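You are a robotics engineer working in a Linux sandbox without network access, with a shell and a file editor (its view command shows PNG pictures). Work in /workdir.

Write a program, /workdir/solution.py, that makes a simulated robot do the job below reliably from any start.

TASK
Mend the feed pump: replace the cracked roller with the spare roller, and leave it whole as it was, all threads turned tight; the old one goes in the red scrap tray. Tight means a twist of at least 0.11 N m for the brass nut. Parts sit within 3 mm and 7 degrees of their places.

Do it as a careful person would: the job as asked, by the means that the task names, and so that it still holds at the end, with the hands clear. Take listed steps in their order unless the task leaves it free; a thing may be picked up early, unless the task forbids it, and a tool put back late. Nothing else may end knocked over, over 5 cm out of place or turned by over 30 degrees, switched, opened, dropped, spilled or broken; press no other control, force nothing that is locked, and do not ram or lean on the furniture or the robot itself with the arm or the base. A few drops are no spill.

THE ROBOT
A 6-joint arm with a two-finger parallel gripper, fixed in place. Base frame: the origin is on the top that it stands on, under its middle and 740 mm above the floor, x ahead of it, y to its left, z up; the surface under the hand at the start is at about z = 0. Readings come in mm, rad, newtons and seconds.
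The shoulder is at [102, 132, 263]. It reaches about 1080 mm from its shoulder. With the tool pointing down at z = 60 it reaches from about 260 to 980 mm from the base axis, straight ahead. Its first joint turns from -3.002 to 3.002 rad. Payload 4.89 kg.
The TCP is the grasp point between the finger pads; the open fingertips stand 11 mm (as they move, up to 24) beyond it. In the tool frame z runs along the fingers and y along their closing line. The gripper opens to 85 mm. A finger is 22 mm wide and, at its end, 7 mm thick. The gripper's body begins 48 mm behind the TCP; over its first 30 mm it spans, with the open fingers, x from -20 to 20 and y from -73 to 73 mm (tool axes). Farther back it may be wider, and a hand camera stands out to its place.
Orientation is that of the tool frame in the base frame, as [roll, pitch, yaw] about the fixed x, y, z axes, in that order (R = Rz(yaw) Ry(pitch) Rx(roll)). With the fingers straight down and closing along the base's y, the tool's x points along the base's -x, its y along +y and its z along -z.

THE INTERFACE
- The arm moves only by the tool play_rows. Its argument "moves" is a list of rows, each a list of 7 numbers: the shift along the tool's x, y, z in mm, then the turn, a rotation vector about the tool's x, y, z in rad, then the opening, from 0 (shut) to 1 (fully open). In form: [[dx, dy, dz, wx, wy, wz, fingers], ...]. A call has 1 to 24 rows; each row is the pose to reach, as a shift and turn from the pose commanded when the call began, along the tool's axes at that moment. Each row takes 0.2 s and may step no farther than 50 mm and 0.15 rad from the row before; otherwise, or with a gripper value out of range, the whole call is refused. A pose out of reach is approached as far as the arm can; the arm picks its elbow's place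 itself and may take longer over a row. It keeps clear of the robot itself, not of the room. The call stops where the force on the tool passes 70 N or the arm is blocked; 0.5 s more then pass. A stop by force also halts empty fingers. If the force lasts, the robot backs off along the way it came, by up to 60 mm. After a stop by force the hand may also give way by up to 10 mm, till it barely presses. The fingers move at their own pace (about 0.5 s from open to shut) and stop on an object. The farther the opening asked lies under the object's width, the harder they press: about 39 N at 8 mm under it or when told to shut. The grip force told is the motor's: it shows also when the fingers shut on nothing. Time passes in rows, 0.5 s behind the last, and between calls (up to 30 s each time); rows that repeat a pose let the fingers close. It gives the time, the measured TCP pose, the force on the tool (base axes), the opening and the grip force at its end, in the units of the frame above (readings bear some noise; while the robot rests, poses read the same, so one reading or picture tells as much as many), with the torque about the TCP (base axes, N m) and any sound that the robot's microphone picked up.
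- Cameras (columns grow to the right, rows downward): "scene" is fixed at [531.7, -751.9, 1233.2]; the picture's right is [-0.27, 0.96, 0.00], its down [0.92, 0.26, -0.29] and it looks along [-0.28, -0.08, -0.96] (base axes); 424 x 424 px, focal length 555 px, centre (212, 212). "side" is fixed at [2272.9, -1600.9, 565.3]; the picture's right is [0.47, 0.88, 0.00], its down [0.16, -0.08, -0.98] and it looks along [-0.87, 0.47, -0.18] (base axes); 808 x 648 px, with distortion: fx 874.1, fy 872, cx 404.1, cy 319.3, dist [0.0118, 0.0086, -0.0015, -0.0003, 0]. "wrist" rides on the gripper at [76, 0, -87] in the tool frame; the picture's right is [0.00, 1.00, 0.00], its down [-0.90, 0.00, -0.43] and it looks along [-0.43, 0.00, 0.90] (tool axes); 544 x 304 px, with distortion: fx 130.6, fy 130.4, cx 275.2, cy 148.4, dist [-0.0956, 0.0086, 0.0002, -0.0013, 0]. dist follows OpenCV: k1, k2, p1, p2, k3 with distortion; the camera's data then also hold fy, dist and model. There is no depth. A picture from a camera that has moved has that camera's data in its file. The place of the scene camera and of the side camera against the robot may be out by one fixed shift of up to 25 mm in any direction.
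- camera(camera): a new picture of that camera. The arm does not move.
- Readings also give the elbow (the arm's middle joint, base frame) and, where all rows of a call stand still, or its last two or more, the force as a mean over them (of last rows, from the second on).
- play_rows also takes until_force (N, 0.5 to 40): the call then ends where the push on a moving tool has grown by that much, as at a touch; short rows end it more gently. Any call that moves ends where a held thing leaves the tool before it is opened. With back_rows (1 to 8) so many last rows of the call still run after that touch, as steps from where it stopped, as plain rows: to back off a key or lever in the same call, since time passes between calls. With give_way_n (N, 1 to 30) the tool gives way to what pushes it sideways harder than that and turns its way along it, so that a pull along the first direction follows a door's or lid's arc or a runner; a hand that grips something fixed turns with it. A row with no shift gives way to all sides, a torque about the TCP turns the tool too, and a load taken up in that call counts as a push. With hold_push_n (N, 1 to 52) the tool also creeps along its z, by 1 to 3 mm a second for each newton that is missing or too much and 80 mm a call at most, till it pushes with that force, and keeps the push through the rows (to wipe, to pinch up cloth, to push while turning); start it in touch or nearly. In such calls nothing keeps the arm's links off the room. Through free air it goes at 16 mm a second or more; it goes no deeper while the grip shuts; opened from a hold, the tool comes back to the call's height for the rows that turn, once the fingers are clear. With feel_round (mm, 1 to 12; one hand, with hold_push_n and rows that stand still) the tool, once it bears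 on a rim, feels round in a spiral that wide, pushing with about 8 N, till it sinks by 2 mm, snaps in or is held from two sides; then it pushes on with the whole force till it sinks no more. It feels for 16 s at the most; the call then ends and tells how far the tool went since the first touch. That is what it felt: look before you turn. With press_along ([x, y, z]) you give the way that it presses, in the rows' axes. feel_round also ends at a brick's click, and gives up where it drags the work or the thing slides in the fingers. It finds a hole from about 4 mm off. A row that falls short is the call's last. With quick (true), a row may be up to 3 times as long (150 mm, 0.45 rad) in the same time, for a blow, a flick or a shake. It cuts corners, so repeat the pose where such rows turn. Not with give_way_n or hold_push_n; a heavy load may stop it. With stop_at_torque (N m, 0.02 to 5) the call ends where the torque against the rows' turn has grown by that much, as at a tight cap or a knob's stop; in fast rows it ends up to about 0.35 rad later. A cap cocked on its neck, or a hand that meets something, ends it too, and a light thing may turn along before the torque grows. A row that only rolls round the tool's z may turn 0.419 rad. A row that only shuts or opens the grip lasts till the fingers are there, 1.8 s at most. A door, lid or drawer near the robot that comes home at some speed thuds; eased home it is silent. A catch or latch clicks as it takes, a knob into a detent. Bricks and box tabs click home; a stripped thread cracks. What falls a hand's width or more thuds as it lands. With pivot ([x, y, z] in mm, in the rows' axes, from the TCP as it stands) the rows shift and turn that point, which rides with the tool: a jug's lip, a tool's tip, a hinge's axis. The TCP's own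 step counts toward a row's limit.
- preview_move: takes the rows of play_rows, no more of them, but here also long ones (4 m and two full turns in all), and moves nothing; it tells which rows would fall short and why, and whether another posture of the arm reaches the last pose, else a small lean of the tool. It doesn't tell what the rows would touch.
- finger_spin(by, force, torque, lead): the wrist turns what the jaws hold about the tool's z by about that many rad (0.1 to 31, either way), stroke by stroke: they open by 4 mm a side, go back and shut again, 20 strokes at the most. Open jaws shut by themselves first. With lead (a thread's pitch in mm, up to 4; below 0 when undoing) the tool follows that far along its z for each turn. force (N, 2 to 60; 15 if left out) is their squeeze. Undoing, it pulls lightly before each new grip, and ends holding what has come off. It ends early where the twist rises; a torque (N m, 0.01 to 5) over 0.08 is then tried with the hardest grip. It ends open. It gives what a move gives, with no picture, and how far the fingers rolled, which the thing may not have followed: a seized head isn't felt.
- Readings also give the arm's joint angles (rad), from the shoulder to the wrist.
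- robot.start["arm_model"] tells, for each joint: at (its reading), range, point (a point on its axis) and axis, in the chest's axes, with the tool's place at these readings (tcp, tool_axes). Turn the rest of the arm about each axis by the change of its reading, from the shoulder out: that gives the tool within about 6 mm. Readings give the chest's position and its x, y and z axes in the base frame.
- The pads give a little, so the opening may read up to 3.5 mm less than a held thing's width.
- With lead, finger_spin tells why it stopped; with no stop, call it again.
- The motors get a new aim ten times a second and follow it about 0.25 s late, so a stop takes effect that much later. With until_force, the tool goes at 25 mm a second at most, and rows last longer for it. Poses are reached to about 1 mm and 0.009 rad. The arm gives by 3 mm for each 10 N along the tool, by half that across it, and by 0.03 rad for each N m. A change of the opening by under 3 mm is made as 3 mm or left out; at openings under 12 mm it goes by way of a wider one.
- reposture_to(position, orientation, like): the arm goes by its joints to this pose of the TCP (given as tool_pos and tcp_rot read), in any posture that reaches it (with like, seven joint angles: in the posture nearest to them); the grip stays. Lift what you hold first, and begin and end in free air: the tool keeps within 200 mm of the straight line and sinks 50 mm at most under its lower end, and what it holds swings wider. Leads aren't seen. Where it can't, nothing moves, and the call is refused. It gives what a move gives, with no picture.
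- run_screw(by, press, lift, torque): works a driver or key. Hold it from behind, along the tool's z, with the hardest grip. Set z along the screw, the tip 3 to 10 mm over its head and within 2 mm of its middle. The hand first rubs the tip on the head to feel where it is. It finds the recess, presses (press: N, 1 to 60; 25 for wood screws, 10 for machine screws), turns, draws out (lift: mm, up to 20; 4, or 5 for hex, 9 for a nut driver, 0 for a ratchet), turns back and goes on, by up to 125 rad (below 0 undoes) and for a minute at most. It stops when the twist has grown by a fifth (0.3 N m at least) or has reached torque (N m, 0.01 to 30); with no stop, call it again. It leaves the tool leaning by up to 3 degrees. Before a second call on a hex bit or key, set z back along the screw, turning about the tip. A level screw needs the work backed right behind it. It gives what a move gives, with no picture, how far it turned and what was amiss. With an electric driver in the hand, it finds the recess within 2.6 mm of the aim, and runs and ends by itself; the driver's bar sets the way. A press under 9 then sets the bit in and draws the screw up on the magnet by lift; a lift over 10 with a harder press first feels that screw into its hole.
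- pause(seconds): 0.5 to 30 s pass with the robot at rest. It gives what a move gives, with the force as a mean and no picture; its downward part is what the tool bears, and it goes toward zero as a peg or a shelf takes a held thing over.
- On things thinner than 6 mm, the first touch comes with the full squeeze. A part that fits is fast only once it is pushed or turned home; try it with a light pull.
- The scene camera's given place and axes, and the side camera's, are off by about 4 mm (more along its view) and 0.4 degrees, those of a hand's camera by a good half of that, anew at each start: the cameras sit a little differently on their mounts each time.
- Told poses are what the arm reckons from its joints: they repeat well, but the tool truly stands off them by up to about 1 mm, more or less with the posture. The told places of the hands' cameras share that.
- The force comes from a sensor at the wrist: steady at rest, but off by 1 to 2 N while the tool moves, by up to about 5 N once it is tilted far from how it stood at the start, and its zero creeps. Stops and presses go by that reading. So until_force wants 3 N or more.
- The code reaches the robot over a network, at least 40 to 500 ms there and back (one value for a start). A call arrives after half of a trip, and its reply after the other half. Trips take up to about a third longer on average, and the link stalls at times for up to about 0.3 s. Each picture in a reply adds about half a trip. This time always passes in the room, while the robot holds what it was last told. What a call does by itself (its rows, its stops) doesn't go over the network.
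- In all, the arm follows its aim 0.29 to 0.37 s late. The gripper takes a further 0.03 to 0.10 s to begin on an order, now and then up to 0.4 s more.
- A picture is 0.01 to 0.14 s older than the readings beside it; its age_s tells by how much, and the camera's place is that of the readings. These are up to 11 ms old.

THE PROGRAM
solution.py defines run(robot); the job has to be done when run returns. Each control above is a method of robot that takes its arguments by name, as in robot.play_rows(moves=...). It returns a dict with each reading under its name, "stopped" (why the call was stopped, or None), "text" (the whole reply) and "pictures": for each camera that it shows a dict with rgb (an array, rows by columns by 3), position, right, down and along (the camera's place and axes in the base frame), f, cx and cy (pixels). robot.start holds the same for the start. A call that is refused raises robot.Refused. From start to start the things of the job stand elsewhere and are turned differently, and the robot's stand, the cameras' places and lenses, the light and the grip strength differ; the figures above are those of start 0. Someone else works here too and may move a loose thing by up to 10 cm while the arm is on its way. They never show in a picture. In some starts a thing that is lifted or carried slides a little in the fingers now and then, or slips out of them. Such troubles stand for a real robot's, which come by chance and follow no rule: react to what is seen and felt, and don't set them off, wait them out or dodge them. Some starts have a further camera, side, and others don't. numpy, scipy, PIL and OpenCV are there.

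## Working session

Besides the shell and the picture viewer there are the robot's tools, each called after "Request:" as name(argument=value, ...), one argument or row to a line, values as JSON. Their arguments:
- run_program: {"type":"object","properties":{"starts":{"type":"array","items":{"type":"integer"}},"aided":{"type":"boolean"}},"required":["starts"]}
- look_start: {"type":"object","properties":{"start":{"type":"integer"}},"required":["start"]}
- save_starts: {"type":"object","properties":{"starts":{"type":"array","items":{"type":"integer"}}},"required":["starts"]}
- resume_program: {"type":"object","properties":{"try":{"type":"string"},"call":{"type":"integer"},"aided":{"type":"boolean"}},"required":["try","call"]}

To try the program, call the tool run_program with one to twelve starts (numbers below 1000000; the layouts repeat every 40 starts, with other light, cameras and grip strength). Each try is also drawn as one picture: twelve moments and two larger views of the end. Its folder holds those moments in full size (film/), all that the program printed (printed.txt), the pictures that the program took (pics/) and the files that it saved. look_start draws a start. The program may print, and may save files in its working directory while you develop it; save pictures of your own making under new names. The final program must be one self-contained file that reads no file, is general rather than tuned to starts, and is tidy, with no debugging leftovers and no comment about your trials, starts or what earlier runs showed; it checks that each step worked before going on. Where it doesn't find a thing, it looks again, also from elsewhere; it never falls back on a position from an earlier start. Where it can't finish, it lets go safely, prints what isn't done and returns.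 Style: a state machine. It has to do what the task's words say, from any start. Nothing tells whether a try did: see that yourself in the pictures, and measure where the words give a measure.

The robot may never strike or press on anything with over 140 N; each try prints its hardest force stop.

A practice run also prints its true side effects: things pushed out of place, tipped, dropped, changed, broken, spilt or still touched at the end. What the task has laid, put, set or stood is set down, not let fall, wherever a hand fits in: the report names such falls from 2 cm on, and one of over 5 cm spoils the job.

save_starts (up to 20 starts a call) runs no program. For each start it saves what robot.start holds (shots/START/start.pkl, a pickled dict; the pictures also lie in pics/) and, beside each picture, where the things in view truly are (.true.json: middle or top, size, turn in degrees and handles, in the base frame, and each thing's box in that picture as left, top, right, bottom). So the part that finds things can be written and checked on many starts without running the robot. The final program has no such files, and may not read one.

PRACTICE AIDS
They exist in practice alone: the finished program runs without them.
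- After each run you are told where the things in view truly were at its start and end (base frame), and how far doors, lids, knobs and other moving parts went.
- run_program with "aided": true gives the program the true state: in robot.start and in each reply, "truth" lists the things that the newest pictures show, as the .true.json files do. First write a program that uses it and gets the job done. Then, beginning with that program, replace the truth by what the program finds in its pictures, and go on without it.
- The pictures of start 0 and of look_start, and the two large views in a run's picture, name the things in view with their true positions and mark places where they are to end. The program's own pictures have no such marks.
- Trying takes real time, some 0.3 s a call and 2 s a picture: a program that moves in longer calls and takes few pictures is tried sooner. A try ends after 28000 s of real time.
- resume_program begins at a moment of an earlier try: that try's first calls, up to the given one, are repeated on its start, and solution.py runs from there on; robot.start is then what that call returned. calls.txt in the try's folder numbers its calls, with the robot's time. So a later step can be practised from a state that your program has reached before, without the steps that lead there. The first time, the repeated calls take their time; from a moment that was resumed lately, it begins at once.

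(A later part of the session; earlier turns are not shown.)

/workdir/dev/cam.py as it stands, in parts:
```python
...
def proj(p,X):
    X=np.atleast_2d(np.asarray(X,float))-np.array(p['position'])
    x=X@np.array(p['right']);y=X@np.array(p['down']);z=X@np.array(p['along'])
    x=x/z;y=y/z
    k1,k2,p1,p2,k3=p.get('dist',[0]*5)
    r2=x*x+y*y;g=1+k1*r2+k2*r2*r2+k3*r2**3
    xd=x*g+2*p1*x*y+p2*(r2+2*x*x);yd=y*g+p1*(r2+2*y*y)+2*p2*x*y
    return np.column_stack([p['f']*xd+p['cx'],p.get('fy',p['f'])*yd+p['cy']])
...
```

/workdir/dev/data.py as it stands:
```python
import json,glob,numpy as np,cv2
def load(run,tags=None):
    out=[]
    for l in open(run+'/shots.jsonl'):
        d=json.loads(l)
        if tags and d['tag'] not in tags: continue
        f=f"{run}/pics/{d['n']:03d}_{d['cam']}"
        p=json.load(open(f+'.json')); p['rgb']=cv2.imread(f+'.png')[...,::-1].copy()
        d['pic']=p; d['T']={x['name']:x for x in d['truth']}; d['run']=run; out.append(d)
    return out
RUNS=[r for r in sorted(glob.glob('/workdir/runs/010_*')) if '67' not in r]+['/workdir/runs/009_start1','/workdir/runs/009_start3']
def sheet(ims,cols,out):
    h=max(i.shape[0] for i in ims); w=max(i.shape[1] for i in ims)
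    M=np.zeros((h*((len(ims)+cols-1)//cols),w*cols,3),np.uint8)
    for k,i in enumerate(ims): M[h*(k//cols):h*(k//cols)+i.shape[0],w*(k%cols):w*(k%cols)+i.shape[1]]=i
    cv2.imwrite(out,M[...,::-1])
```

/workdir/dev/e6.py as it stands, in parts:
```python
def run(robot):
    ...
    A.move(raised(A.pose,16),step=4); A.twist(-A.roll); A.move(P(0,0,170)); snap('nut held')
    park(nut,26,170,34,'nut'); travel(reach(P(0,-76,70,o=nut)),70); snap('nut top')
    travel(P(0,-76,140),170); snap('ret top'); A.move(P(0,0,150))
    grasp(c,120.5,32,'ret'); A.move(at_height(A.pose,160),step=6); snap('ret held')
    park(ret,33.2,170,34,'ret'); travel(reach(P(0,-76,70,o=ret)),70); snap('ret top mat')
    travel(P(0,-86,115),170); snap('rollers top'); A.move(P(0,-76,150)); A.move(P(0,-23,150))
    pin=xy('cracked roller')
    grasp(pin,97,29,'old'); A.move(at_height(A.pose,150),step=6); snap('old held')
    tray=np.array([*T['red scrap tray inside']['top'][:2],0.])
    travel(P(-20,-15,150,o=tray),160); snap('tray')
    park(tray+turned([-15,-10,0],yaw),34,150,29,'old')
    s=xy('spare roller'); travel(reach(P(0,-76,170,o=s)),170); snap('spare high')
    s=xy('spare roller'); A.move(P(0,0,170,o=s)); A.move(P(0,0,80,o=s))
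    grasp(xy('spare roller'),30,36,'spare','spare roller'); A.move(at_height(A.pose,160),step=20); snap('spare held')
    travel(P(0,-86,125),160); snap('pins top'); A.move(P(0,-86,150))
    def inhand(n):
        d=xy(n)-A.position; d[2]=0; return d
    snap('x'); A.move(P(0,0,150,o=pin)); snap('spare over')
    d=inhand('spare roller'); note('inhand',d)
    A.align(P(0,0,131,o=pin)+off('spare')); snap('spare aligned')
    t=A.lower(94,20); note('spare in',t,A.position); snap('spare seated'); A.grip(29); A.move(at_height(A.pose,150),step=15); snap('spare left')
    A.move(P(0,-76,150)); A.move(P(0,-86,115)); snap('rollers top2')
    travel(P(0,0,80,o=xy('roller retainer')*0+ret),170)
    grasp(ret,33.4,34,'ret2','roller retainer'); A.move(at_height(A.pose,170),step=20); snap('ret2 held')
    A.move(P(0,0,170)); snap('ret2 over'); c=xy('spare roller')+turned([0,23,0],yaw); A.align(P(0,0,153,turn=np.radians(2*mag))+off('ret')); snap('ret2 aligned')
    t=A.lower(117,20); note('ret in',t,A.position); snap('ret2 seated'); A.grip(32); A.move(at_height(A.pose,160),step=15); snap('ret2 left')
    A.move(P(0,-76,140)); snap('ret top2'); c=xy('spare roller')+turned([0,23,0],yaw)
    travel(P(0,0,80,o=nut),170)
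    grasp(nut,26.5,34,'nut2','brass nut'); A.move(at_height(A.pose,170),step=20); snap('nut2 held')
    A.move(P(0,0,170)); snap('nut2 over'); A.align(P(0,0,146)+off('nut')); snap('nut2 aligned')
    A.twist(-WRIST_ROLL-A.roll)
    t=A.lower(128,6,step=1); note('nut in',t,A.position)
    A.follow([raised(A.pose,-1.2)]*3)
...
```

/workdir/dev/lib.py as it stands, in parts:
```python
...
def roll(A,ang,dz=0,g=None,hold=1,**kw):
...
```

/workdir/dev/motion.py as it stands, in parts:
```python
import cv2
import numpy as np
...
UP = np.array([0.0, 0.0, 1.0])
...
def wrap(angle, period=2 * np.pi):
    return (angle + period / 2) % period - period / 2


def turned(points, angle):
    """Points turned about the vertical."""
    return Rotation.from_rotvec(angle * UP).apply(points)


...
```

```bash
cd /workdir; python3 - <<'EOF'
s=open('dev/data.py').read()
s=s.replace("""    for l in open(run+'/shots.jsonl'):
""","""    files=sorted([f[:-4] for f in glob.glob(run+'/pics/*.png') if '/000_' not in f],key=lambda f:int(f.split('/')[-1].split('_')[0]))
    for l,f in zip(open(run+'/shots.jsonl'),files):
""").replace("""        f=f"{run}/pics/{d['n']:03d}_{d['cam']}"\n""","")
open('dev/data.py','w').write(s)
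EOF
python3 - <<'EOF'
import sys; sys.path.insert(0,'/workdir/dev')
from data import *; from cam import proj
tags=[('knob top','pump cover',43),('cover hover','pump cover',43),('cover held','pump cover',43),('head top','brass nut',7),('cal0','brass nut',7),('nut held','brass nut',7),('ret top','roller retainer',8),('ret held','roller retainer',8),('rollers top','cracked roller',10),('old held','cracked roller',10),('spare hover','spare roller',10),('spare aligned','spare roller',10)]
ims=[]
for r in RUNS[:9]:
    if '44' in r or '52' in r: continue
    D={d['tag']:d for d in load(r,[t[0] for t in tags])}
    for t,n,dz in tags:
        d=D[t]; c=np.array(d['T'][n]['centre'])+[0,0,dz]; u=proj(d['pic'],c)[0].astype(int); h=45 if t in('rollers top','ret top','head top') else 30
        if t=='rollers top': u[1]-=20
        ims.append(cv2.resize(d['pic']['rgb'][max(u[1]-h,0):u[1]+h,u[0]-h:u[0]+h],(160,160),interpolation=cv2.INTER_CUBIC))
sheet(ims,12,'/tmp/a.png'); print(list(d['pic']))
EOF
```

```text
['position', 'right', 'down', 'along', 'f', 'cx', 'cy', 'fy', 'dist', 'model', 'age_s', 'rgb']
```

View /tmp/a.png

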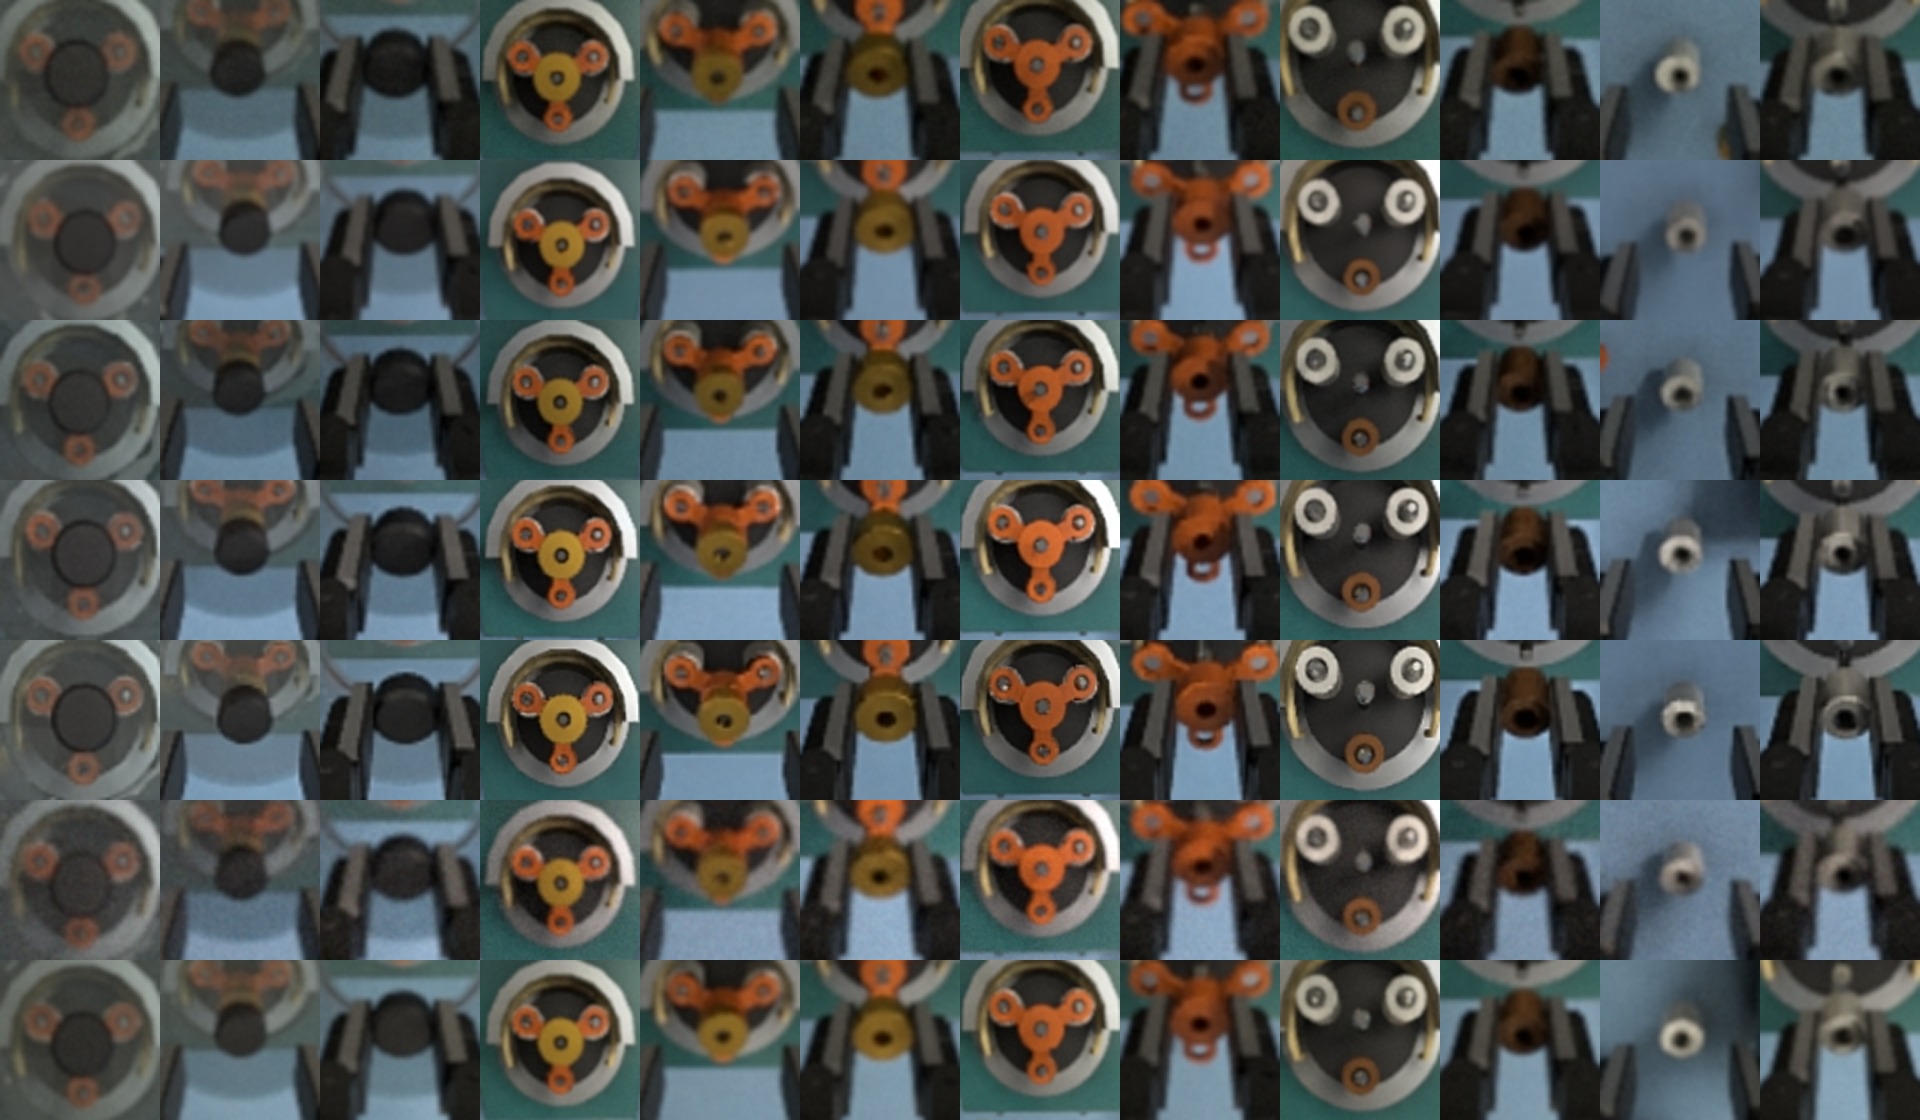

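```bash
cd /workdir; python3 - <<'EOF'
import sys; sys.path.insert(0,'/workdir/dev')
from data import *; from cam import proj
import pickle
from scipy.spatial.transform import Rotation as Rot
def samp(p,X):
    u=proj(p,X).astype(np.float32); im=cv2.GaussianBlur(p['rgb'].astype(np.float32),(0,0),.7)
    return np.median(cv2.remap(im,u[None,:,0],u[None,:,1],cv2.INTER_LINEAR)[0],0)
def ab(c): c=np.log(c+6); return np.array([c[0]-c[1],c[2]-c[1],c.mean()])
def ring(c,r,dz): a=np.linspace(0,6.28,12,endpoint=False); return np.array(c)+np.column_stack([r*np.cos(a),r*np.sin(a),a*0+dz])
S={}
for r in RUNS:
    D={d['tag']:d for d in load(r)}
    d=D['high']; T=d['T']; c=np.array(T['pump cover']['centre']); c[2]=0; W=lambda q:c+Rot.from_euler('z',T['pump cover']['yaw'],degrees=True).apply(q)
    G=np.array([[x,y,0] for x in range(-300,301,20) for y in range(-160,-90,15)],float)
    m=ab(samp(d['pic'],W(G))); S.setdefault('mat',[]).append(m)
    def add(k,d,X):
        mm=ab(samp(d['pic'],W(np.array([[x,y,0] for x in(-260,-220,-180,-140,140,180,220,260) for y in(-70,-40,-10)],float))))
        S.setdefault(k,[]).append(ab(samp(d['pic'],X))-[m[0],m[1],mm[2]])
    add('teal',d,W(np.array([[x,y,54] for x in(-58,58) for y in(-50,0,50)],float))); add('red',d,W(ring([270,-5,4],20,0))); add('strip',d,W(np.array([[x,85,0] for x in(100,150,200,250)],float)))
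    add('floor',d,W(np.array([[x,-900,-740] for x in(-20,0,20)],float)))
    for t,n,rr,dz in [('knob top','pump cover',7,43),('cover top','pump cover',7,43),('cover held','pump cover',7,43),('head top','brass nut',7,7),('nut held','brass nut',7,7),('nut top','brass nut',7,7),('ret top','roller retainer',7,8),('ret held','roller retainer',7,8),('ret top mat','roller retainer',7,8),('rollers top','cracked roller',6.5,10),('old held','cracked roller',6.5,10),('old parked','cracked roller',6.5,10),('spare high','spare roller',6.5,10),('spare hover','spare roller',6.5,10),('spare held','spare roller',6.5,10),('rollers top2','spare roller',6.5,10),('high','spare roller',4,10)]:
        if t in D and n in D[t]['T']:
            q=np.array(D[t]['T'][n]['centre'])
            if 'retainer' in n: q=q+W(np.array([0,5.5,0]))-c
            add(t+'/'+n[:5],D[t],ring(q,rr,dz))
    add('ring thru',D['knob top'],W(ring([0,-23,94],5.5,0)))
for k,v in S.items(): v=np.array(v); print(f'{k:20s}',np.round(v.mean(0),2),np.round(v.min(0),2),np.round(v.max(0),2))
S={}
for s in range(40):
    st=pickle.load(open(f'shots/{s}/start.pkl','rb')); T={x['name']:x for x in json.load(open(f'shots/{s}/pics/000_scene.true.json'))['things']}; p=st['pictures']['scene']
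    c=np.array(T['pump cover']['centre']); c[2]=0; W=lambda q:c+Rot.from_euler('z',T['pump cover']['yaw'],degrees=True).apply(q)
    b=T['pump cover']['box']; sh=np.array([(b[0]+b[2])/2,(b[1]+b[3])/2])-proj(p,c+[0,0,90])[0]; p=dict(p,cx=p['cx']+sh[0],cy=p['cy']+sh[1])
    S.setdefault('mat',[]).append(ab(samp(p,W(np.array([[x,y,0] for x in range(-150,251,20) for y in range(-160,-90,15)],float)))))
    S.setdefault('teal',[]).append(ab(samp(p,W(np.array([[x,y,54] for x in(-54,54) for y in(-50,50)],float))))-S['mat'][-1])
    S.setdefault('red',[]).append(ab(samp(p,W(ring([270,-5,4],20,0))))-S['mat'][-1])
for k,v in S.items(): v=np.array(v); print(f'scene {k:14s}',np.round(np.median(v,0),2),np.round(v.min(0),2),np.round(v.max(0),2))
EOF
```

```text
mat                  [-0.2   0.14  5.06] [-0.24  0.1   4.91] [-0.16  0.19  5.21]
teal                 [-0.04 -0.12 -0.41] [-0.11 -0.16 -0.51] [ 0.   -0.1  -0.31]
red                  [ 1.13 -0.15 -0.29] [ 1.07 -0.16 -0.32] [ 1.15 -0.13 -0.24]
strip                [ 0.2  -0.17 -0.11] [ 0.19 -0.18 -0.19] [ 0.21 -0.16 -0.01]
floor                [ 0.01 -0.    0.11] [-0.   -0.02  0.06] [0.03 0.01 0.19]
knob top/pump        [ 0.22 -0.16 -0.8 ] [ 0.2  -0.17 -0.83] [ 0.23 -0.14 -0.75]
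cover top/pump       [ 0.2  -0.14 -0.66] [ 0.18 -0.16 -0.7 ] [ 0.22 -0.12 -0.62]
cover held/pump      [ 0.18 -0.12 -1.13] [ 0.12 -0.17 -1.35] [ 0.22 -0.08 -0.87]
head top/brass       [ 0.46 -1.04 -0.16] [ 0.42 -1.09 -0.21] [ 0.48 -0.92 -0.11]
nut held/brass       [ 0.42 -0.83 -0.44] [ 0.32 -0.97 -0.68] [ 0.46 -0.43 -0.22]
nut top/brass        [ 0.44 -0.98  0.78] [ 0.36 -1.04 -0.57] [ 0.47 -0.91  2.83]
ret top/rolle        [ 0.85 -0.85 -0.23] [ 0.82 -0.92 -0.28] [ 0.9  -0.72 -0.19]
ret held/rolle       [ 0.71 -0.6  -0.61] [ 0.56 -0.75 -0.83] [ 0.81 -0.45 -0.38]
ret top mat/rolle    [ 0.87 -0.96  1.71] [ 0.84 -1.05 -0.36] [ 0.92 -0.89  2.88]
rollers top/crack    [ 0.56 -0.55 -0.46] [ 0.53 -0.59 -0.52] [ 0.58 -0.51 -0.39]
old held/crack       [ 0.42 -0.31 -0.85] [ 0.18 -0.48 -1.24] [ 0.55 -0.09 -0.47]
old parked/crack     [ 0.73 -0.51 -0.23] [ 0.59 -0.57 -0.59] [ 0.86 -0.43 -0.03]
spare high/spare     [ 0.19 -0.16  0.3 ] [ 0.15 -0.18  0.18] [ 0.22 -0.13  0.4 ]
spare hover/spare    [ 0.17 -0.14  0.1 ] [ 0.08 -0.18 -0.13] [ 0.23 -0.07  0.42]
spare held/spare     [ 0.16 -0.14 -0.6 ] [ 0.1  -0.2  -0.99] [ 0.21 -0.08 -0.23]
rollers top2/spare   [ 0.23 -0.2   0.36] [ 0.2  -0.21  0.09] [ 0.25 -0.19  0.49]
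high/spare           [ 0.18 -0.15  0.16] [ 0.14 -0.18 -0.15] [ 0.21 -0.13  0.3 ]
ring thru            [ 0.45 -0.31 -0.4 ] [ 0.41 -0.35 -0.51] [ 0.51 -0.27 -0.31]
scene mat            [-0.2   0.15  5.04] [-0.28  0.02  4.84] [-0.06  0.2   5.22]
scene teal           [-0.15 -0.16 -0.68] [-0.32 -0.22 -0.76] [ 0.06 -0.14 -0.27]
scene red            [ 1.31 -0.13 -0.61] [ 0.77 -0.19 -0.8 ] [ 1.54 -0.08 -0.28]
```

```bash
cd /workdir; cat > dev/vision.py <<'EOF'


# ---------------------------------------------------------------- the parts

Drum = namedtuple("Drum", "x y low high radius hole")
Part = namedtuple("Part", "name colour drums symmetry on_mat in_pump grip_height opening")
Place = namedtuple("Place", "point yaw lying", defaults=(0.0, False))

PINS = turned(np.array([0.0, -23.0, 0.0]), 0) @ np.eye(3)
PINS = np.array([turned([0, -23.0, 0], k * 2 * np.pi / 3) for k in range(3)])
ROLLER = Drum(0, 0, -10, 10, 9.0, 4.2)

# A part's place is the middle of the drum that it is gripped by.
COVER = Part("cover", "black", (Drum(0, 0, -7.5, 7.5, 12.0, 0),), 0, 78.5, 133.5, 20.0, 42)
NUT = Part("brass nut", "brass", (Drum(0, 0, -6.5, 6.5, 11.0, 3.2),), 0, 6.5, 110.5, 19.5, 32)
RETAINER = Part("retainer", "orange",
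                (Drum(0, 0, -8, 8, 11.0, 3.5), *(Drum(x, y, -8, -1, 7.5, 3.5) for x, y, _ in PINS)),
                2 * np.pi / 3, 8.0, 95.0, 25.5, 32)
CRACKED = Part("cracked roller", "brown", (ROLLER,), 0, 10.0, 77.0, 20.0, 29)
SPARE = Part("spare roller", "white", (ROLLER,), 0, 10.0, 77.0, 20.0, 29)


def rollers_on(pins):
    """The sound rollers on these pins of the rotor, as one thing to look for."""
    return SPARE._replace(name="rotor", symmetry=2 * np.pi,
                          drums=tuple(ROLLER._replace(x=PINS[k, 0], y=PINS[k, 1]) for k in pins))


def attitude(place):
    """A part's axes; one that lies has its own axis along the yaw."""
    return Rotation.from_euler("ZY", [place.yaw, np.pi / 2 if place.lying else 0]).as_matrix()


def outline(part, place, eye):
    """Edge points, their tangents and surface points of a part as seen from the eye."""
    frame = attitude(place)
    eye = frame.T @ (eye - place.point)
    angle = np.linspace(0, 2 * np.pi, 28, endpoint=False)
    radial = np.column_stack([np.cos(angle), np.sin(angle), 0 * angle])
    along = np.cross(UP, radial)
    edges, tangents, surface = [], [], []
    for drum in part.drums:
        centre = np.array([drum.x, drum.y, 0.0])
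        rim = centre + drum.radius * radial
        facing = ((eye - rim) * radial).sum(1) > 0
        for z, cap_seen in ((drum.high, eye[2] > drum.high), (drum.low, eye[2] < drum.low)):
            seen = facing | cap_seen
            edges.append(rim[seen] + z * UP)
            tangents.append(along[seen])
            if cap_seen:
                surface.append(centre + (drum.radius + drum.hole) / 2 * radial[::2] + z * UP)
                if drum.hole:
                    edges.append(centre + drum.hole * radial[::2] + z * UP)
                    tangents.append(along[::2])
        for z in np.linspace(drum.low, drum.high, 7)[1:-1]:
            flank = facing != np.roll(facing, 1)
            edges.append(rim[flank] + z * UP)
            tangents.append(np.tile(UP, (flank.sum(), 1)))
            if place.lying:
                surface.append(rim[facing & np.roll(facing, 3) & np.roll(facing, -3)] + z * UP)
    edges, tangents, surface = np.vstack(edges), np.vstack(tangents), np.vstack(surface)
    keep = ~covered(part, edges, eye)
    surface = surface[~covered(part, surface, eye)]
    return edges[keep] @ frame.T, tangents[keep] @ frame.T, surface @ frame.T


def covered(part, points, eye):
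    """Which points lie in or behind another of the part's drums."""
    hidden = np.zeros(len(points), bool)
    if len(part.drums) > 1:
        sight = (eye - points) / np.linalg.norm(eye - points, axis=1)[:, None]
        trail = points + np.arange(0, 30, 2.0)[:, None, None] * sight
        for drum in part.drums:
            near = np.hypot(trail[..., 0] - drum.x, trail[..., 1] - drum.y) < drum.radius - 0.5
            near &= np.hypot(points[:, 0] - drum.x, points[:, 1] - drum.y) > drum.radius + 0.5
            hidden |= (near & (trail[..., 2] < drum.high)).any(0)
    return hidden


# ---------------------------------------------------------------- pictures

MAT_TINT = np.array([-0.20, 0.14])


def ramp(value, low, high):
    return np.clip((value - low) / (high - low), 0, 1)


class Camera:
    """Where a picture was taken from; mount corrects the told place (shift, turn)."""

    def __init__(self, picture, mount):
        told = np.column_stack([picture["right"], picture["down"], picture["along"]])
        self.axes = told @ Rotation.from_rotvec(mount[3:]).as_matrix()
        self.eye = picture["position"] + told @ mount[:3]
        self.focal = np.array([picture["f"], picture.get("fy", picture["f"])])
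        self.centre = np.array([picture["cx"], picture["cy"]])
        self.distortion = picture.get("dist", np.zeros(5))

    def project(self, points):
        x, y, z = np.moveaxis((points - self.eye) @ self.axes, -1, 0)
        z = np.maximum(z, 0.2 * np.hypot(x, y) + 1e-6)
        x, y = x / z, y / z
        k1, k2, p1, p2, k3 = self.distortion
        r2 = x * x + y * y
        gain = 1 + r2 * (k1 + r2 * (k2 + r2 * k3))
        bent = [x * gain + 2 * p1 * x * y + p2 * (r2 + 2 * x * x),
                y * gain + p1 * (r2 + 2 * y * y) + 2 * p2 * x * y]
        return np.stack(bent, -1) * self.focal + self.centre


class View(Camera):
    """A picture with its colours and edges made ready for looking things up."""

    ZOOM = 2

    def __init__(self, picture, mount=np.zeros(6)):
        super().__init__(picture, mount)
        self.picture = picture
        rgb = cv2.GaussianBlur(picture["rgb"].astype(np.float32), (0, 0), 0.6)
        logs = np.log(rgb + 6)
        tint, light = logs[..., ::2] - logs[..., 1:2], logs.mean(2)
        mat_tint = MAT_TINT
        for spread in (0.16, 0.08, 0.06):
            mat = (np.linalg.norm(tint - mat_tint, axis=2) < spread) & (light > np.median(light))
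            if mat.sum() < 200:
                break
            mat_tint = np.median(tint[mat], axis=0)
        self.tint = (tint - mat_tint + MAT_TINT).astype(np.float32)
        self.light = light - (np.median(light[mat]) if mat.any() else 5.0)
        fine = cv2.resize(rgb, None, fx=self.ZOOM, fy=self.ZOOM, interpolation=cv2.INTER_CUBIC)
        du, dv = (cv2.Scharr(fine, -1, *order) * self.ZOOM / 32 for order in ((1, 0), (0, 1)))
        self.slopes = np.dstack([(du * du - dv * dv).mean(2), 2 * (du * dv).mean(2)])

    def likeness(self, colour):
        """For each pixel, 0 to 1: how well it has this colour."""
        red, blue = self.tint[..., 0], self.tint[..., 1]
        strength, hue = np.hypot(red, blue), np.degrees(np.arctan2(blue, red))

        def hued(middle, width, least):
            return ramp(abs(wrap(hue - middle, 360)), width, width / 2) * ramp(strength, least / 2, least)

        return {
            "mat": lambda: ramp(np.linalg.norm(self.tint - MAT_TINT, axis=2), 0.14, 0.08),
            "teal": lambda: hued(183, 30, 0.16) * ramp(self.light, -0.1, -0.25),
            "red": lambda: hued(0, 26, 0.6),
            "brass": lambda: hued(-75, 22, 0.45),
            "orange": lambda: hued(-45, 24, 0.36),
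            "brown": lambda: hued(-45, 34, 0.24),
            "white": lambda: ramp(strength, 0.22, 0.1) * ramp(self.light, -1.6, 0.3),
            "black": lambda: ramp(strength, 0.22, 0.1) * ramp(self.light, -0.35, -0.7),
        }[colour]().astype(np.float32)

    @staticmethod
    def lookup(image, pixels):
        flat = pixels.reshape(-1, pixels.shape[-2], 2).astype(np.float32)
        values = cv2.remap(image, flat, None, cv2.INTER_LINEAR)
        return values.reshape(pixels.shape[:-1] + image.shape[2:])

    def edge(self, pixels, normals):
        """Strength of the edges that run across the normals."""
        slopes = self.lookup(self.slopes, (pixels + 0.5) * self.ZOOM - 0.5)
        u, v = normals[:, 0], normals[:, 1]
        return np.sqrt(np.maximum(slopes[..., 0] * (u * u - v * v) + slopes[..., 1] * 2 * u * v, 0))

    def normals(self, points, tangents):
        step = self.project(points + 0.1 * tangents) - self.project(points)
        return step[:, ::-1] * [1, -1] / np.linalg.norm(step, axis=1)[:, None]


# ---------------------------------------------------------------- finding parts

Sighting = namedtuple("Sighting", "place edge colour")
LEVEL, UPRIGHT = np.eye(3)[:2], np.eye(3)[2:]


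def match(view, part, place, reach, swing=0.0, ways=LEVEL):
    """The best place for the part within reach (along ways) and swing (in yaw) of a guess."""
    likeness = view.likeness(part.colour)
    steps = np.arange(-reach, reach + 0.5)
    shifts = np.array(list(itertools.product(steps, repeat=len(ways)))) @ ways
    best = (-1, place)
    for yaw in place.yaw + np.linspace(-swing, swing, 2 * int(swing / 0.07) + 1):
        guess = place._replace(yaw=yaw)
        edges, tangents, surface = outline(part, guess, view.eye)
        points = guess.point + shifts[:, None]
        strength = view.edge(view.project(points + edges), view.normals(guess.point + edges, tangents))
        score = (strength / (strength + 6)).mean(1)
        score += 0.5 * view.lookup(likeness, view.project(points + surface)).mean(1)
        best = max(best, (score.max(), guess._replace(point=points[score.argmax(), 0])), key=lambda b: b[0])
    place, edge = refine(view, part, best[1], ways, swing > 0)
    surface = outline(part, place, view.eye)[2]
    return Sighting(place, edge, view.lookup(likeness, view.project(place.point + surface)).mean())


def refine(view, part, place, ways, turning):
    """Draw the part's outline onto the nearest edges; also tells how much of it they bear out."""
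    span = np.linspace(-1.5, 1.5, 31)
    for _ in range(4):
        edges, tangents, _ = outline(part, place, view.eye)
        points = place.point + edges
        pixels, normals = view.project(points), view.normals(points, tangents)
        profile = view.edge(pixels + span[:, None, None] * normals, normals)
        peak, strength = profile.argmax(0), profile.max(0)
        miss = span[peak]
        weight = strength / (strength + 8) * (abs(miss) < span[-1]) / (1 + (miss / 0.6) ** 2)
        motions = [*ways] + ([np.cross(UP, edges) / 20] if turning else [])
        effect = np.column_stack([((view.project(points + m) - pixels) * normals).sum(1) for m in motions])
        step = np.linalg.solve(effect.T * weight @ effect + 0.05 * np.eye(len(motions)), effect.T * weight @ miss)
        place = place._replace(point=place.point + step[:len(ways)] @ ways,
                               yaw=place.yaw + (step[-1] / 20 if turning else 0))
    refine.last = (edges, miss, weight)
    return place, weight.mean()
EOF
sed -i 's/^import cv2$/import itertools\nfrom collections import namedtuple\n\nimport cv2/' dev/motion.py; sed -i '/^PINS = turned(np.array/d' dev/vision.py
cat > dev/v1.py <<'EOF'
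import sys,time; sys.path.insert(0,'/workdir/dev')
from data import *
exec(open('/workdir/dev/motion.py').read()+open('/workdir/dev/vision.py').read())
NAME={'cover':'pump cover','brass nut':'brass nut','retainer':'roller retainer','cracked roller':'cracked roller','spare roller':'spare roller'}
def truth(d,part):
    T=d['T']
    if part.name=='rotor':
        k='cracked roller' if d['tag']=='rollers top' else 'pump roller'
        R=[x['centre'] for x in d['truth'] if x['name']=='pump roller']; yaw=np.radians(d['T']['red scrap tray inside']['yaw'])
        return Place(np.mean(R,0)+turned([0,-11.5,0],yaw),yaw)
    t=T[NAME[part.name]]; p=np.array(t['centre'],float); yaw=np.radians(t['yaw'])
    if part is COVER: p[2]+=35.5
    if part is NUT and p[2]==110: p[2]=110.5
    if part is RETAINER: p+=turned([0,5.75,0],yaw)
    return Place(p,yaw)
def show(v,part,pl,h=32,S=160):
    u=v.project(pl.point); x0,y0=int(u[0])-h,max(int(u[1])-h,0); x0=max(x0,0)
    im=cv2.resize(np.ascontiguousarray(v.picture['rgb'][y0:y0+2*h,x0:x0+2*h]),None,fx=S/2/h,fy=S/2/h,interpolation=cv2.INTER_CUBIC)
    for q in v.project(pl.point+outline(part,pl,v.eye)[0]): cv2.circle(im,tuple(np.round(((q-[x0,y0]+.5)*S/2/h-.5)).astype(int)),0,(0,255,0),1)
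    return im
def calibrate(S):
    # S: list of (view, group, measured point)
    G=sorted({g for _,g,_ in S}); px=[v.project(p) for v,_,p in S]; P0=np.array([np.mean([p for _,g,p in S if g==k],0) for k in G])
    def res(x):
        P=P0+x[6:].reshape(-1,3)
        return np.concatenate([(Camera(v.picture,x[:6]).project(P[G.index(g)])-u)/0.25 for (v,g,_),u in zip(S,px)]+[x[:3]/2.5,x[3:6]/0.005,x[8::3]/0.6])
    r=least_squares(res,np.zeros(6+3*len(G)),loss='soft_l1',x_scale='jac'); return r.x[:6],np.sqrt(np.mean(r.fun[:2*len(S)]**2))*.25
if __name__=='__main__':
  rng=np.random.default_rng(0); RES={}; ims=[]; RAD={}
  TESTS=[('knob top',COVER),('cover hover',COVER),('cover grasped',COVER),('cover held',COVER),('cover top',COVER),('cover2 hover',COVER),('head top',NUT),('cal0',NUT),('nut held',NUT),('nut top',NUT),('nut2 hover',NUT),('nut2 grasped',NUT),('ret top',RETAINER),('ret hover',RETAINER),('ret grasped',RETAINER),('ret held',RETAINER),('ret top mat',RETAINER),('ret2 hover',RETAINER),('ret2 aligned',RETAINER),('rollers top',rollers_on([1,2])),('rollers top',CRACKED),('old hover',CRACKED),('old held',CRACKED),('old parked',CRACKED),('spare high',SPARE),('spare hover',SPARE),('spare grasped',SPARE),('spare held',SPARE),('pins top',rollers_on([1,2])),('spare aligned',SPARE),('spare left',SPARE),('rollers top2',SPARE)]
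  for r in RUNS:
    D=load(r); S=[]
    for d in D:
        if d['tag'] in('head top','cal0','cal'):
            v=View(d['pic']); S.append((v,0,match(v,NUT,truth(d,NUT),7).place.point))
    m,e=calibrate(S); print(r[-7:],np.round(m[:3],1),np.round(np.degrees(m[3:]),2),round(e,2))
    D={d['tag']:d for d in D}
    for t,part in TESTS:
        if t not in D: continue
        d=D[t]
        try: tr=truth(d,part)
        except KeyError: continue
        v=View(d['pic'],m); g=tr._replace(point=tr.point+[*rng.uniform(-3,3,2),0],yaw=tr.yaw+rng.uniform(-.08,.08))
        s=match(v,part,g,6,0.15 if part.symmetry else 0)
        R=Rotation.from_euler('xyz',d['tcp_rot']).as_matrix()
        RES.setdefault(t+'/'+part.name[:5],[]).append([*(R.T@(s.place.point-tr.point))[:2],np.degrees(s.place.yaw-tr.yaw)*(part.symmetry>0),s.edge,s.colour])
        if r==RUNS[int(sys.argv[1])]: ims.append(show(v,part,s.place,45 if len(part.drums)>1 else 24,240))
  for k,v in RES.items(): v=np.array(v); print(f'{k:22s} mean',np.round(v.mean(0)[:3],1),'sd',np.round(v.std(0)[:3],1),'max',np.round(abs(v).max(0)[:3],1),'edge %.2f-%.2f col %.2f-%.2f'%(v[:,3].min(),v[:,3].max(),v[:,4].min(),v[:,4].max()))
  sheet(ims,8,'/tmp/a.png')
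EOF
time python3 dev/v1.py 5
```

```text
start40 [ 2.4  2.5 -0.6] [-0.07 -0.    0.1 ] 0.23
start42 [ 0.3  2.2 -6.4] [-0.08  0.07 -0.11] 0.93
start44 [-0.9  0.2 -3.9] [-0.02  0.04 -0.11] 0.1
start46 [ 0.5  3.2 -5.5] [-0.09  0.1  -0.13] 0.1
start49 [ 0.5  2.3 -2.5] [-0.07  0.09 -0.11] 0.08
start50 [-0.5  1.1  0.9] [-0.03 -0.01 -0.01] 0.03
start52 [ 0.2  2.4 -4.3] [-0.08  0.02 -0.03] 0.18
start56 [-0.2  1.2 -3.7] [-0.05  0.02 -0.04] 0.13
start65 [ 1.1  1.8 -4.9] [-0.07 -0.06  0.17] 0.25
start69 [ 1.9  1.8 -0. ] [-0.06 -0.04  0.16] 0.22
start71 [-1.6  3.8 -3.1] [-0.09 -0.09  0.06] 0.26
_start1 [-1.2  3.  -0. ] [-0.07  0.04 -0.12] 0.43
_start3 [ 2.1  1.  -2.3] [-0.05  0.03  0.03] 0.29
knob top/cover         mean [-0.2  0.3  0. ] sd [0.7 0.5 0. ] max [1.4 1.1 0. ] edge 0.40-0.60 col 1.00-1.00
cover hover/cover      mean [0.2 0.1 0. ] sd [1.  0.5 0. ] max [2.1 1.1 0. ] edge 0.28-0.45 col 1.00-1.00
cover grasped/cover    mean [0.5 1.9 0. ] sd [1.  2.3 0. ] max [1.9 4.1 0. ] edge 0.23-0.29 col 1.00-1.00
cover held/cover       mean [1.  2.2 0. ] sd [1.1 2.  0. ] max [2.8 4.3 0. ] edge 0.22-0.30 col 1.00-1.00
cover top/cover        mean [0.2 0.1 0. ] sd [0.8 0.6 0. ] max [1.7 1.1 0. ] edge 0.43-0.75 col 1.00-1.00
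cover2 hover/cover     mean [0.4 0.2 0. ] sd [1.  0.6 0. ] max [1.9 1.6 0. ] edge 0.28-0.43 col 1.00-1.00
head top/brass         mean [-0.2  0.3  0. ] sd [0.7 0.4 0. ] max [1.3 0.8 0. ] edge 0.53-0.63 col 1.00-1.00
cal0/brass             mean [-0.2  0.2  0. ] sd [0.9 0.5 0. ] max [2.2 1.  0. ] edge 0.34-0.47 col 1.00-1.00
nut held/brass         mean [-0.6  0.5  0. ] sd [1.  0.6 0. ] max [2.9 1.7 0. ] edge 0.27-0.47 col 1.00-1.00
nut top/brass          mean [-0.1  0.4  0. ] sd [0.7 0.5 0. ] max [1.2 1.4 0. ] edge 0.38-0.66 col 1.00-1.00
nut2 hover/brass       mean [-0.2  0.3  0. ] sd [0.7 0.6 0. ] max [2.3 1.4 0. ] edge 0.37-0.52 col 1.00-1.00
nut2 grasped/brass     mean [-0.7  0.6  0. ] sd [1.  0.9 0. ] max [3.2 2.1 0. ] edge 0.20-0.33 col 1.00-1.00
ret top/retai          mean [0.  0.4 0.5] sd [0.6 0.3 0.8] max [1.1 0.9 2.1] edge 0.27-0.36 col 1.00-1.00
ret hover/retai        mean [ 0.9  0.4 -0. ] sd [0.9 0.5 0.9] max [2.3 1.6 2.6] edge 0.23-0.34 col 0.90-0.98
ret grasped/retai      mean [ 1.7  0.6 -0.6] sd [0.7 0.7 0.7] max [2.5 2.  2. ] edge 0.19-0.28 col 0.78-0.87
ret held/retai         mean [1.1 0.3 0. ] sd [0.8 0.4 0.6] max [2.3 0.8 1.9] edge 0.24-0.33 col 0.71-0.84
ret top mat/retai      mean [-0.1  0.3  0.1] sd [0.8 0.6 0.2] max [1.6 1.3 0.4] edge 0.36-0.51 col 0.70-0.99
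ret2 hover/retai       mean [0.1 0.3 0. ] sd [0.7 0.6 0.6] max [1.2 1.7 1.3] edge 0.27-0.39 col 0.61-0.89
ret2 aligned/retai     mean [ 0.9  0.3 -0.3] sd [1.  0.5 0.5] max [2.3 1.4 1.2] edge 0.22-0.32 col 0.57-0.83
rollers top/rotor      mean [-2.4  2.9 -4. ] sd [2.3 3.  6.3] max [ 5.8  7.9 14.6] edge 0.09-0.15 col 0.38-0.51
rollers top/crack      mean [-0.4  0.4  0. ] sd [0.7 0.4 0. ] max [1.5 1.1 0. ] edge 0.39-0.51 col 1.00-1.00
old hover/crack        mean [-0.4  0.2  0. ] sd [1.  0.5 0. ] max [3.2 1.3 0. ] edge 0.22-0.37 col 0.78-0.86
old held/crack         mean [-0.6  1.1  0. ] sd [0.9 0.9 0. ] max [2.9 2.6 0. ] edge 0.18-0.38 col 0.69-0.96
old parked/crack       mean [-0.8  0.2  0. ] sd [0.8 0.6 0. ] max [3.  1.7 0. ] edge 0.35-0.56 col 0.98-1.00
spare high/spare       mean [0.1 0.1 0. ] sd [0.8 0.5 0. ] max [2. 1. 0.] edge 0.56-0.69 col 0.97-1.00
spare hover/spare      mean [-0.5  0.4  0. ] sd [0.9 0.5 0. ] max [3.1 1.8 0. ] edge 0.38-0.55 col 0.69-0.98
spare grasped/spare    mean [-0.6  0.1  0. ] sd [1.1 1.1 0. ] max [3.9 2.4 0. ] edge 0.15-0.36 col 0.29-0.68
spare held/spare       mean [-0.8  0.6  0. ] sd [0.9 1.  0. ] max [3.3 2.5 0. ] edge 0.16-0.36 col 0.27-0.62
pins top/rotor         mean [-3.2  2.  -1.8] sd [1.7 3.1 5.5] max [ 5.1  4.6 15.6] edge 0.11-0.18 col 0.37-0.54
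spare aligned/spare    mean [-0.6  0.8  0. ] sd [0.9 0.7 0. ] max [2.7 2.3 0. ] edge 0.21-0.39 col 0.51-0.70
spare left/spare       mean [-0.6  0.5  0. ] sd [0.8 0.4 0. ] max [2.7 1.2 0. ] edge 0.52-0.65 col 0.98-1.00
rollers top2/spare     mean [-0.2  0.7  0. ] sd [0.5 0.3 0. ] max [1.2 1.2 0. ] edge 0.61-0.74 col 0.95-1.00
real	0m43.095s
user	0m41.353s
sys	0m1.423s
```

View /tmp/a.png

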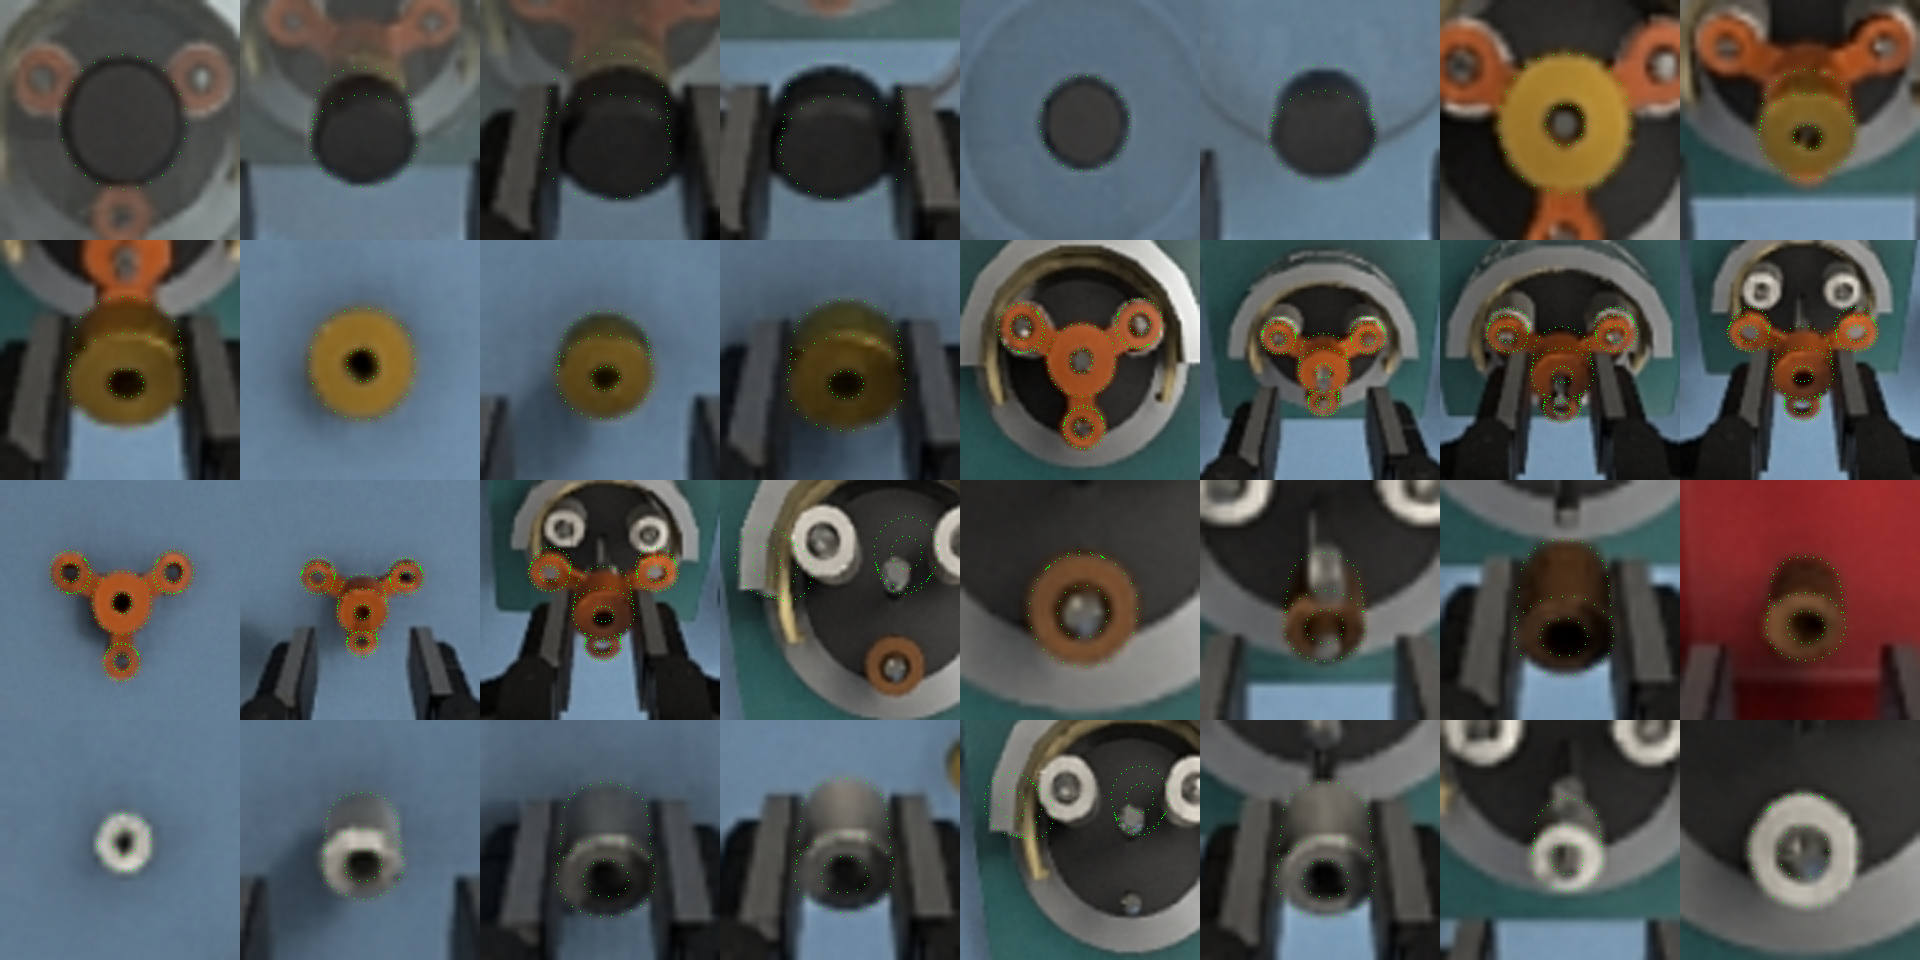

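```bash
cd /workdir; cat > dev/v2.py <<'EOF'
import sys; sys.path.insert(0,'/workdir/dev')
from v1 import *
TESTS=[('knob top',COVER),('cover hover',COVER),('cover top',COVER),('cover parked',COVER),('head top',NUT),('cal0',NUT),('cal',NUT),('nut parked',NUT),('nut top',NUT),('nut2 hover',NUT),('ret top',RETAINER),('ret top mat',RETAINER),('ret2 hover',RETAINER),('rollers top',CRACKED),('spare high',SPARE),('spare hover',SPARE),('spare left',SPARE),('rollers top2',SPARE)]
TESTS+=[(t,SPARE) for t in('knob top','head top','cal0','ret top','rollers top','old hover')]+[(t,NUT) for t in('ret top','rollers top','ret top mat','spare high','pins top','ret hover')]+[(t,COVER) for t in('head top','ret top','rollers top','tray','cal0')]
ALL=[]
for r in RUNS:
    S=[]
    for d in load(r):
        for t,part in TESTS:
            if d['tag']==t and NAME[part.name] in d['T']:
                v=View(d['pic']); tr=truth(d,part); s=match(v,part,tr,7,0.1 if part.symmetry else 0)
                if s.edge>.3: S.append((d['pic'],tr.point,v.project(s.place.point),t))
    def res(x,fs):
        return np.concatenate([(Camera(dict(p,f=p['f']*(1+x[9]),fy=p['fy']*(1+x[9])),x[:6]).project(P+x[6:9])-u)/0.35 for p,P,u,_ in S]+[x[:3]/5,x[3:6]/0.02,x[6:9]/[1,1,.7],[x[9]/fs]])
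    o=''
    for fs in(1e-5,.05):
        q=least_squares(res,np.zeros(10),args=(fs,),loss='soft_l1',x_scale='jac'); x=q.x
        o+=f" | {np.round(x[:3],1)} {np.round(np.degrees(x[3:6]),2)} {np.round(x[6:9],1)} f{100*x[9]:.1f}% e{np.median(abs(q.fun[:2*len(S)]))*.35:.2f}"
    print(r[-7:],len(S),o, d['pic']['f'],d['pic']['cx'],d['pic']['cy'])
EOF
python3 dev/v2.py
```

```text
start40 30  | [ 1.8  2.2 -0.5] [-0.25  0.29 -0.06] [ 0.4 -0.  -0. ] f-0.0% e0.15 | [1.7 2.  0.3] [-0.29  0.33 -0.05] [ 0.4 -0.  -0. ] f-0.4% e0.13 130.6 275.2 148.4
start42 22  | [-0.6  1.3 -6.3] [-0.2   0.22  0.03] [ 0.7 -0.3 -0.1] f0.0% e0.13 | [-0.1  1.6 -7.7] [-0.1   0.04  0.01] [ 0.7 -0.3 -0.1] f0.9% e0.12 130.6 275.2 148.4
start44 26  | [-1.  -0.6 -4.4] [-0.33  0.08 -0.1 ] [-0.9  0.2 -0. ] f-0.0% e0.18 | [-1.  -0.6 -3.4] [-0.33  0.07 -0.09] [-0.9  0.3 -0. ] f-0.5% e0.19 130.6 275.2 148.4
start46 26  | [ 1.1  2.  -5.4] [-0.46 -0.17 -0.1 ] [ 0.8 -0.5 -0.1] f0.0% e0.20 | [ 1.3  2.2 -7.1] [-0.38 -0.25 -0.1 ] [ 0.7 -0.5 -0.1] f0.8% e0.17 130.6 275.2 148.4
start49 34  | [ 1.   0.3 -1.5] [-0.67 -0.13 -0.29] [ 0.7  0.8 -0. ] f-0.0% e0.19 | [0.8 0.1 0.1] [-0.77 -0.08 -0.27] [0.7 0.7 0. ] f-0.8% e0.19 130.6 275.2 148.4
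start50 35  | [-0.6  0.9  1.6] [-0.16 -0.04  0.28] [0.5 0.1 0. ] f0.0% e0.17 | [-0.5  1.   0.7] [-0.12 -0.08  0.27] [0.5 0.2 0. ] f0.5% e0.18 130.6 275.2 148.4
start52 22  | [ 0.4  1.7 -5. ] [-0.36 -0.08 -0.06] [ 0.1  0.1 -0.1] f-0.0% e0.16 | [ 0.2  1.6 -4.5] [-0.41 -0.01 -0.05] [ 0.1  0.1 -0.1] f-0.4% e0.15 130.6 275.2 148.4
start56 20  | [-0.6  1.1 -3.9] [-0.05  0.18 -0.05] [ 0.2 -0.1 -0.1] f0.0% e0.09 | [-0.6  1.2 -4.2] [-0.03  0.17 -0.05] [ 0.2 -0.1 -0.1] f0.1% e0.09 130.6 275.2 148.4
start65 24  | [ 0.9  0.6 -4.8] [-0.42  0.01 -0.01] [ 0.6 -0.4 -0.1] f-0.0% e0.17 | [ 0.7  0.4 -3.4] [-0.49  0.1  -0.  ] [ 0.6 -0.5 -0. ] f-0.8% e0.12 130.6 275.2 148.4
start69 36  | [1.8 0.4 0.6] [-0.57 -0.02  0.11] [-0.2  0.2  0. ] f0.0% e0.23 | [ 1.9  0.6 -0.5] [-0.5  -0.07  0.1 ] [-0.2  0.2 -0. ] f0.6% e0.21 130.6 275.2 148.4
start71 30  | [-1.4  2.7 -3.1] [-0.46 -0.07  0.22] [ 1.1 -0.1 -0.1] f0.0% e0.21 | [-1.1  3.  -4.6] [-0.36 -0.17  0.21] [ 1.1 -0.1 -0.1] f0.8% e0.20 130.6 275.2 148.4
_start1 34  | [-0.8  1.8  2.9] [-0.21  0.13 -0.04] [ 1.5 -0.5  0. ] f-0.0% e0.19 | [-0.9  1.6  3.6] [-0.27  0.17 -0.03] [ 1.5 -0.5  0. ] f-0.4% e0.18 130.6 275.2 148.4
_start3 35  | [ 1.3  0.9 -2.7] [-0.08  0.37  0.43] [ 0.1  0.4 -0. ] f-0.0% e0.19 | [ 1.1  0.7 -1.7] [-0.14  0.43  0.44] [ 0.1  0.4 -0. ] f-0.5% e0.18 130.6 275.2 148.4
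```

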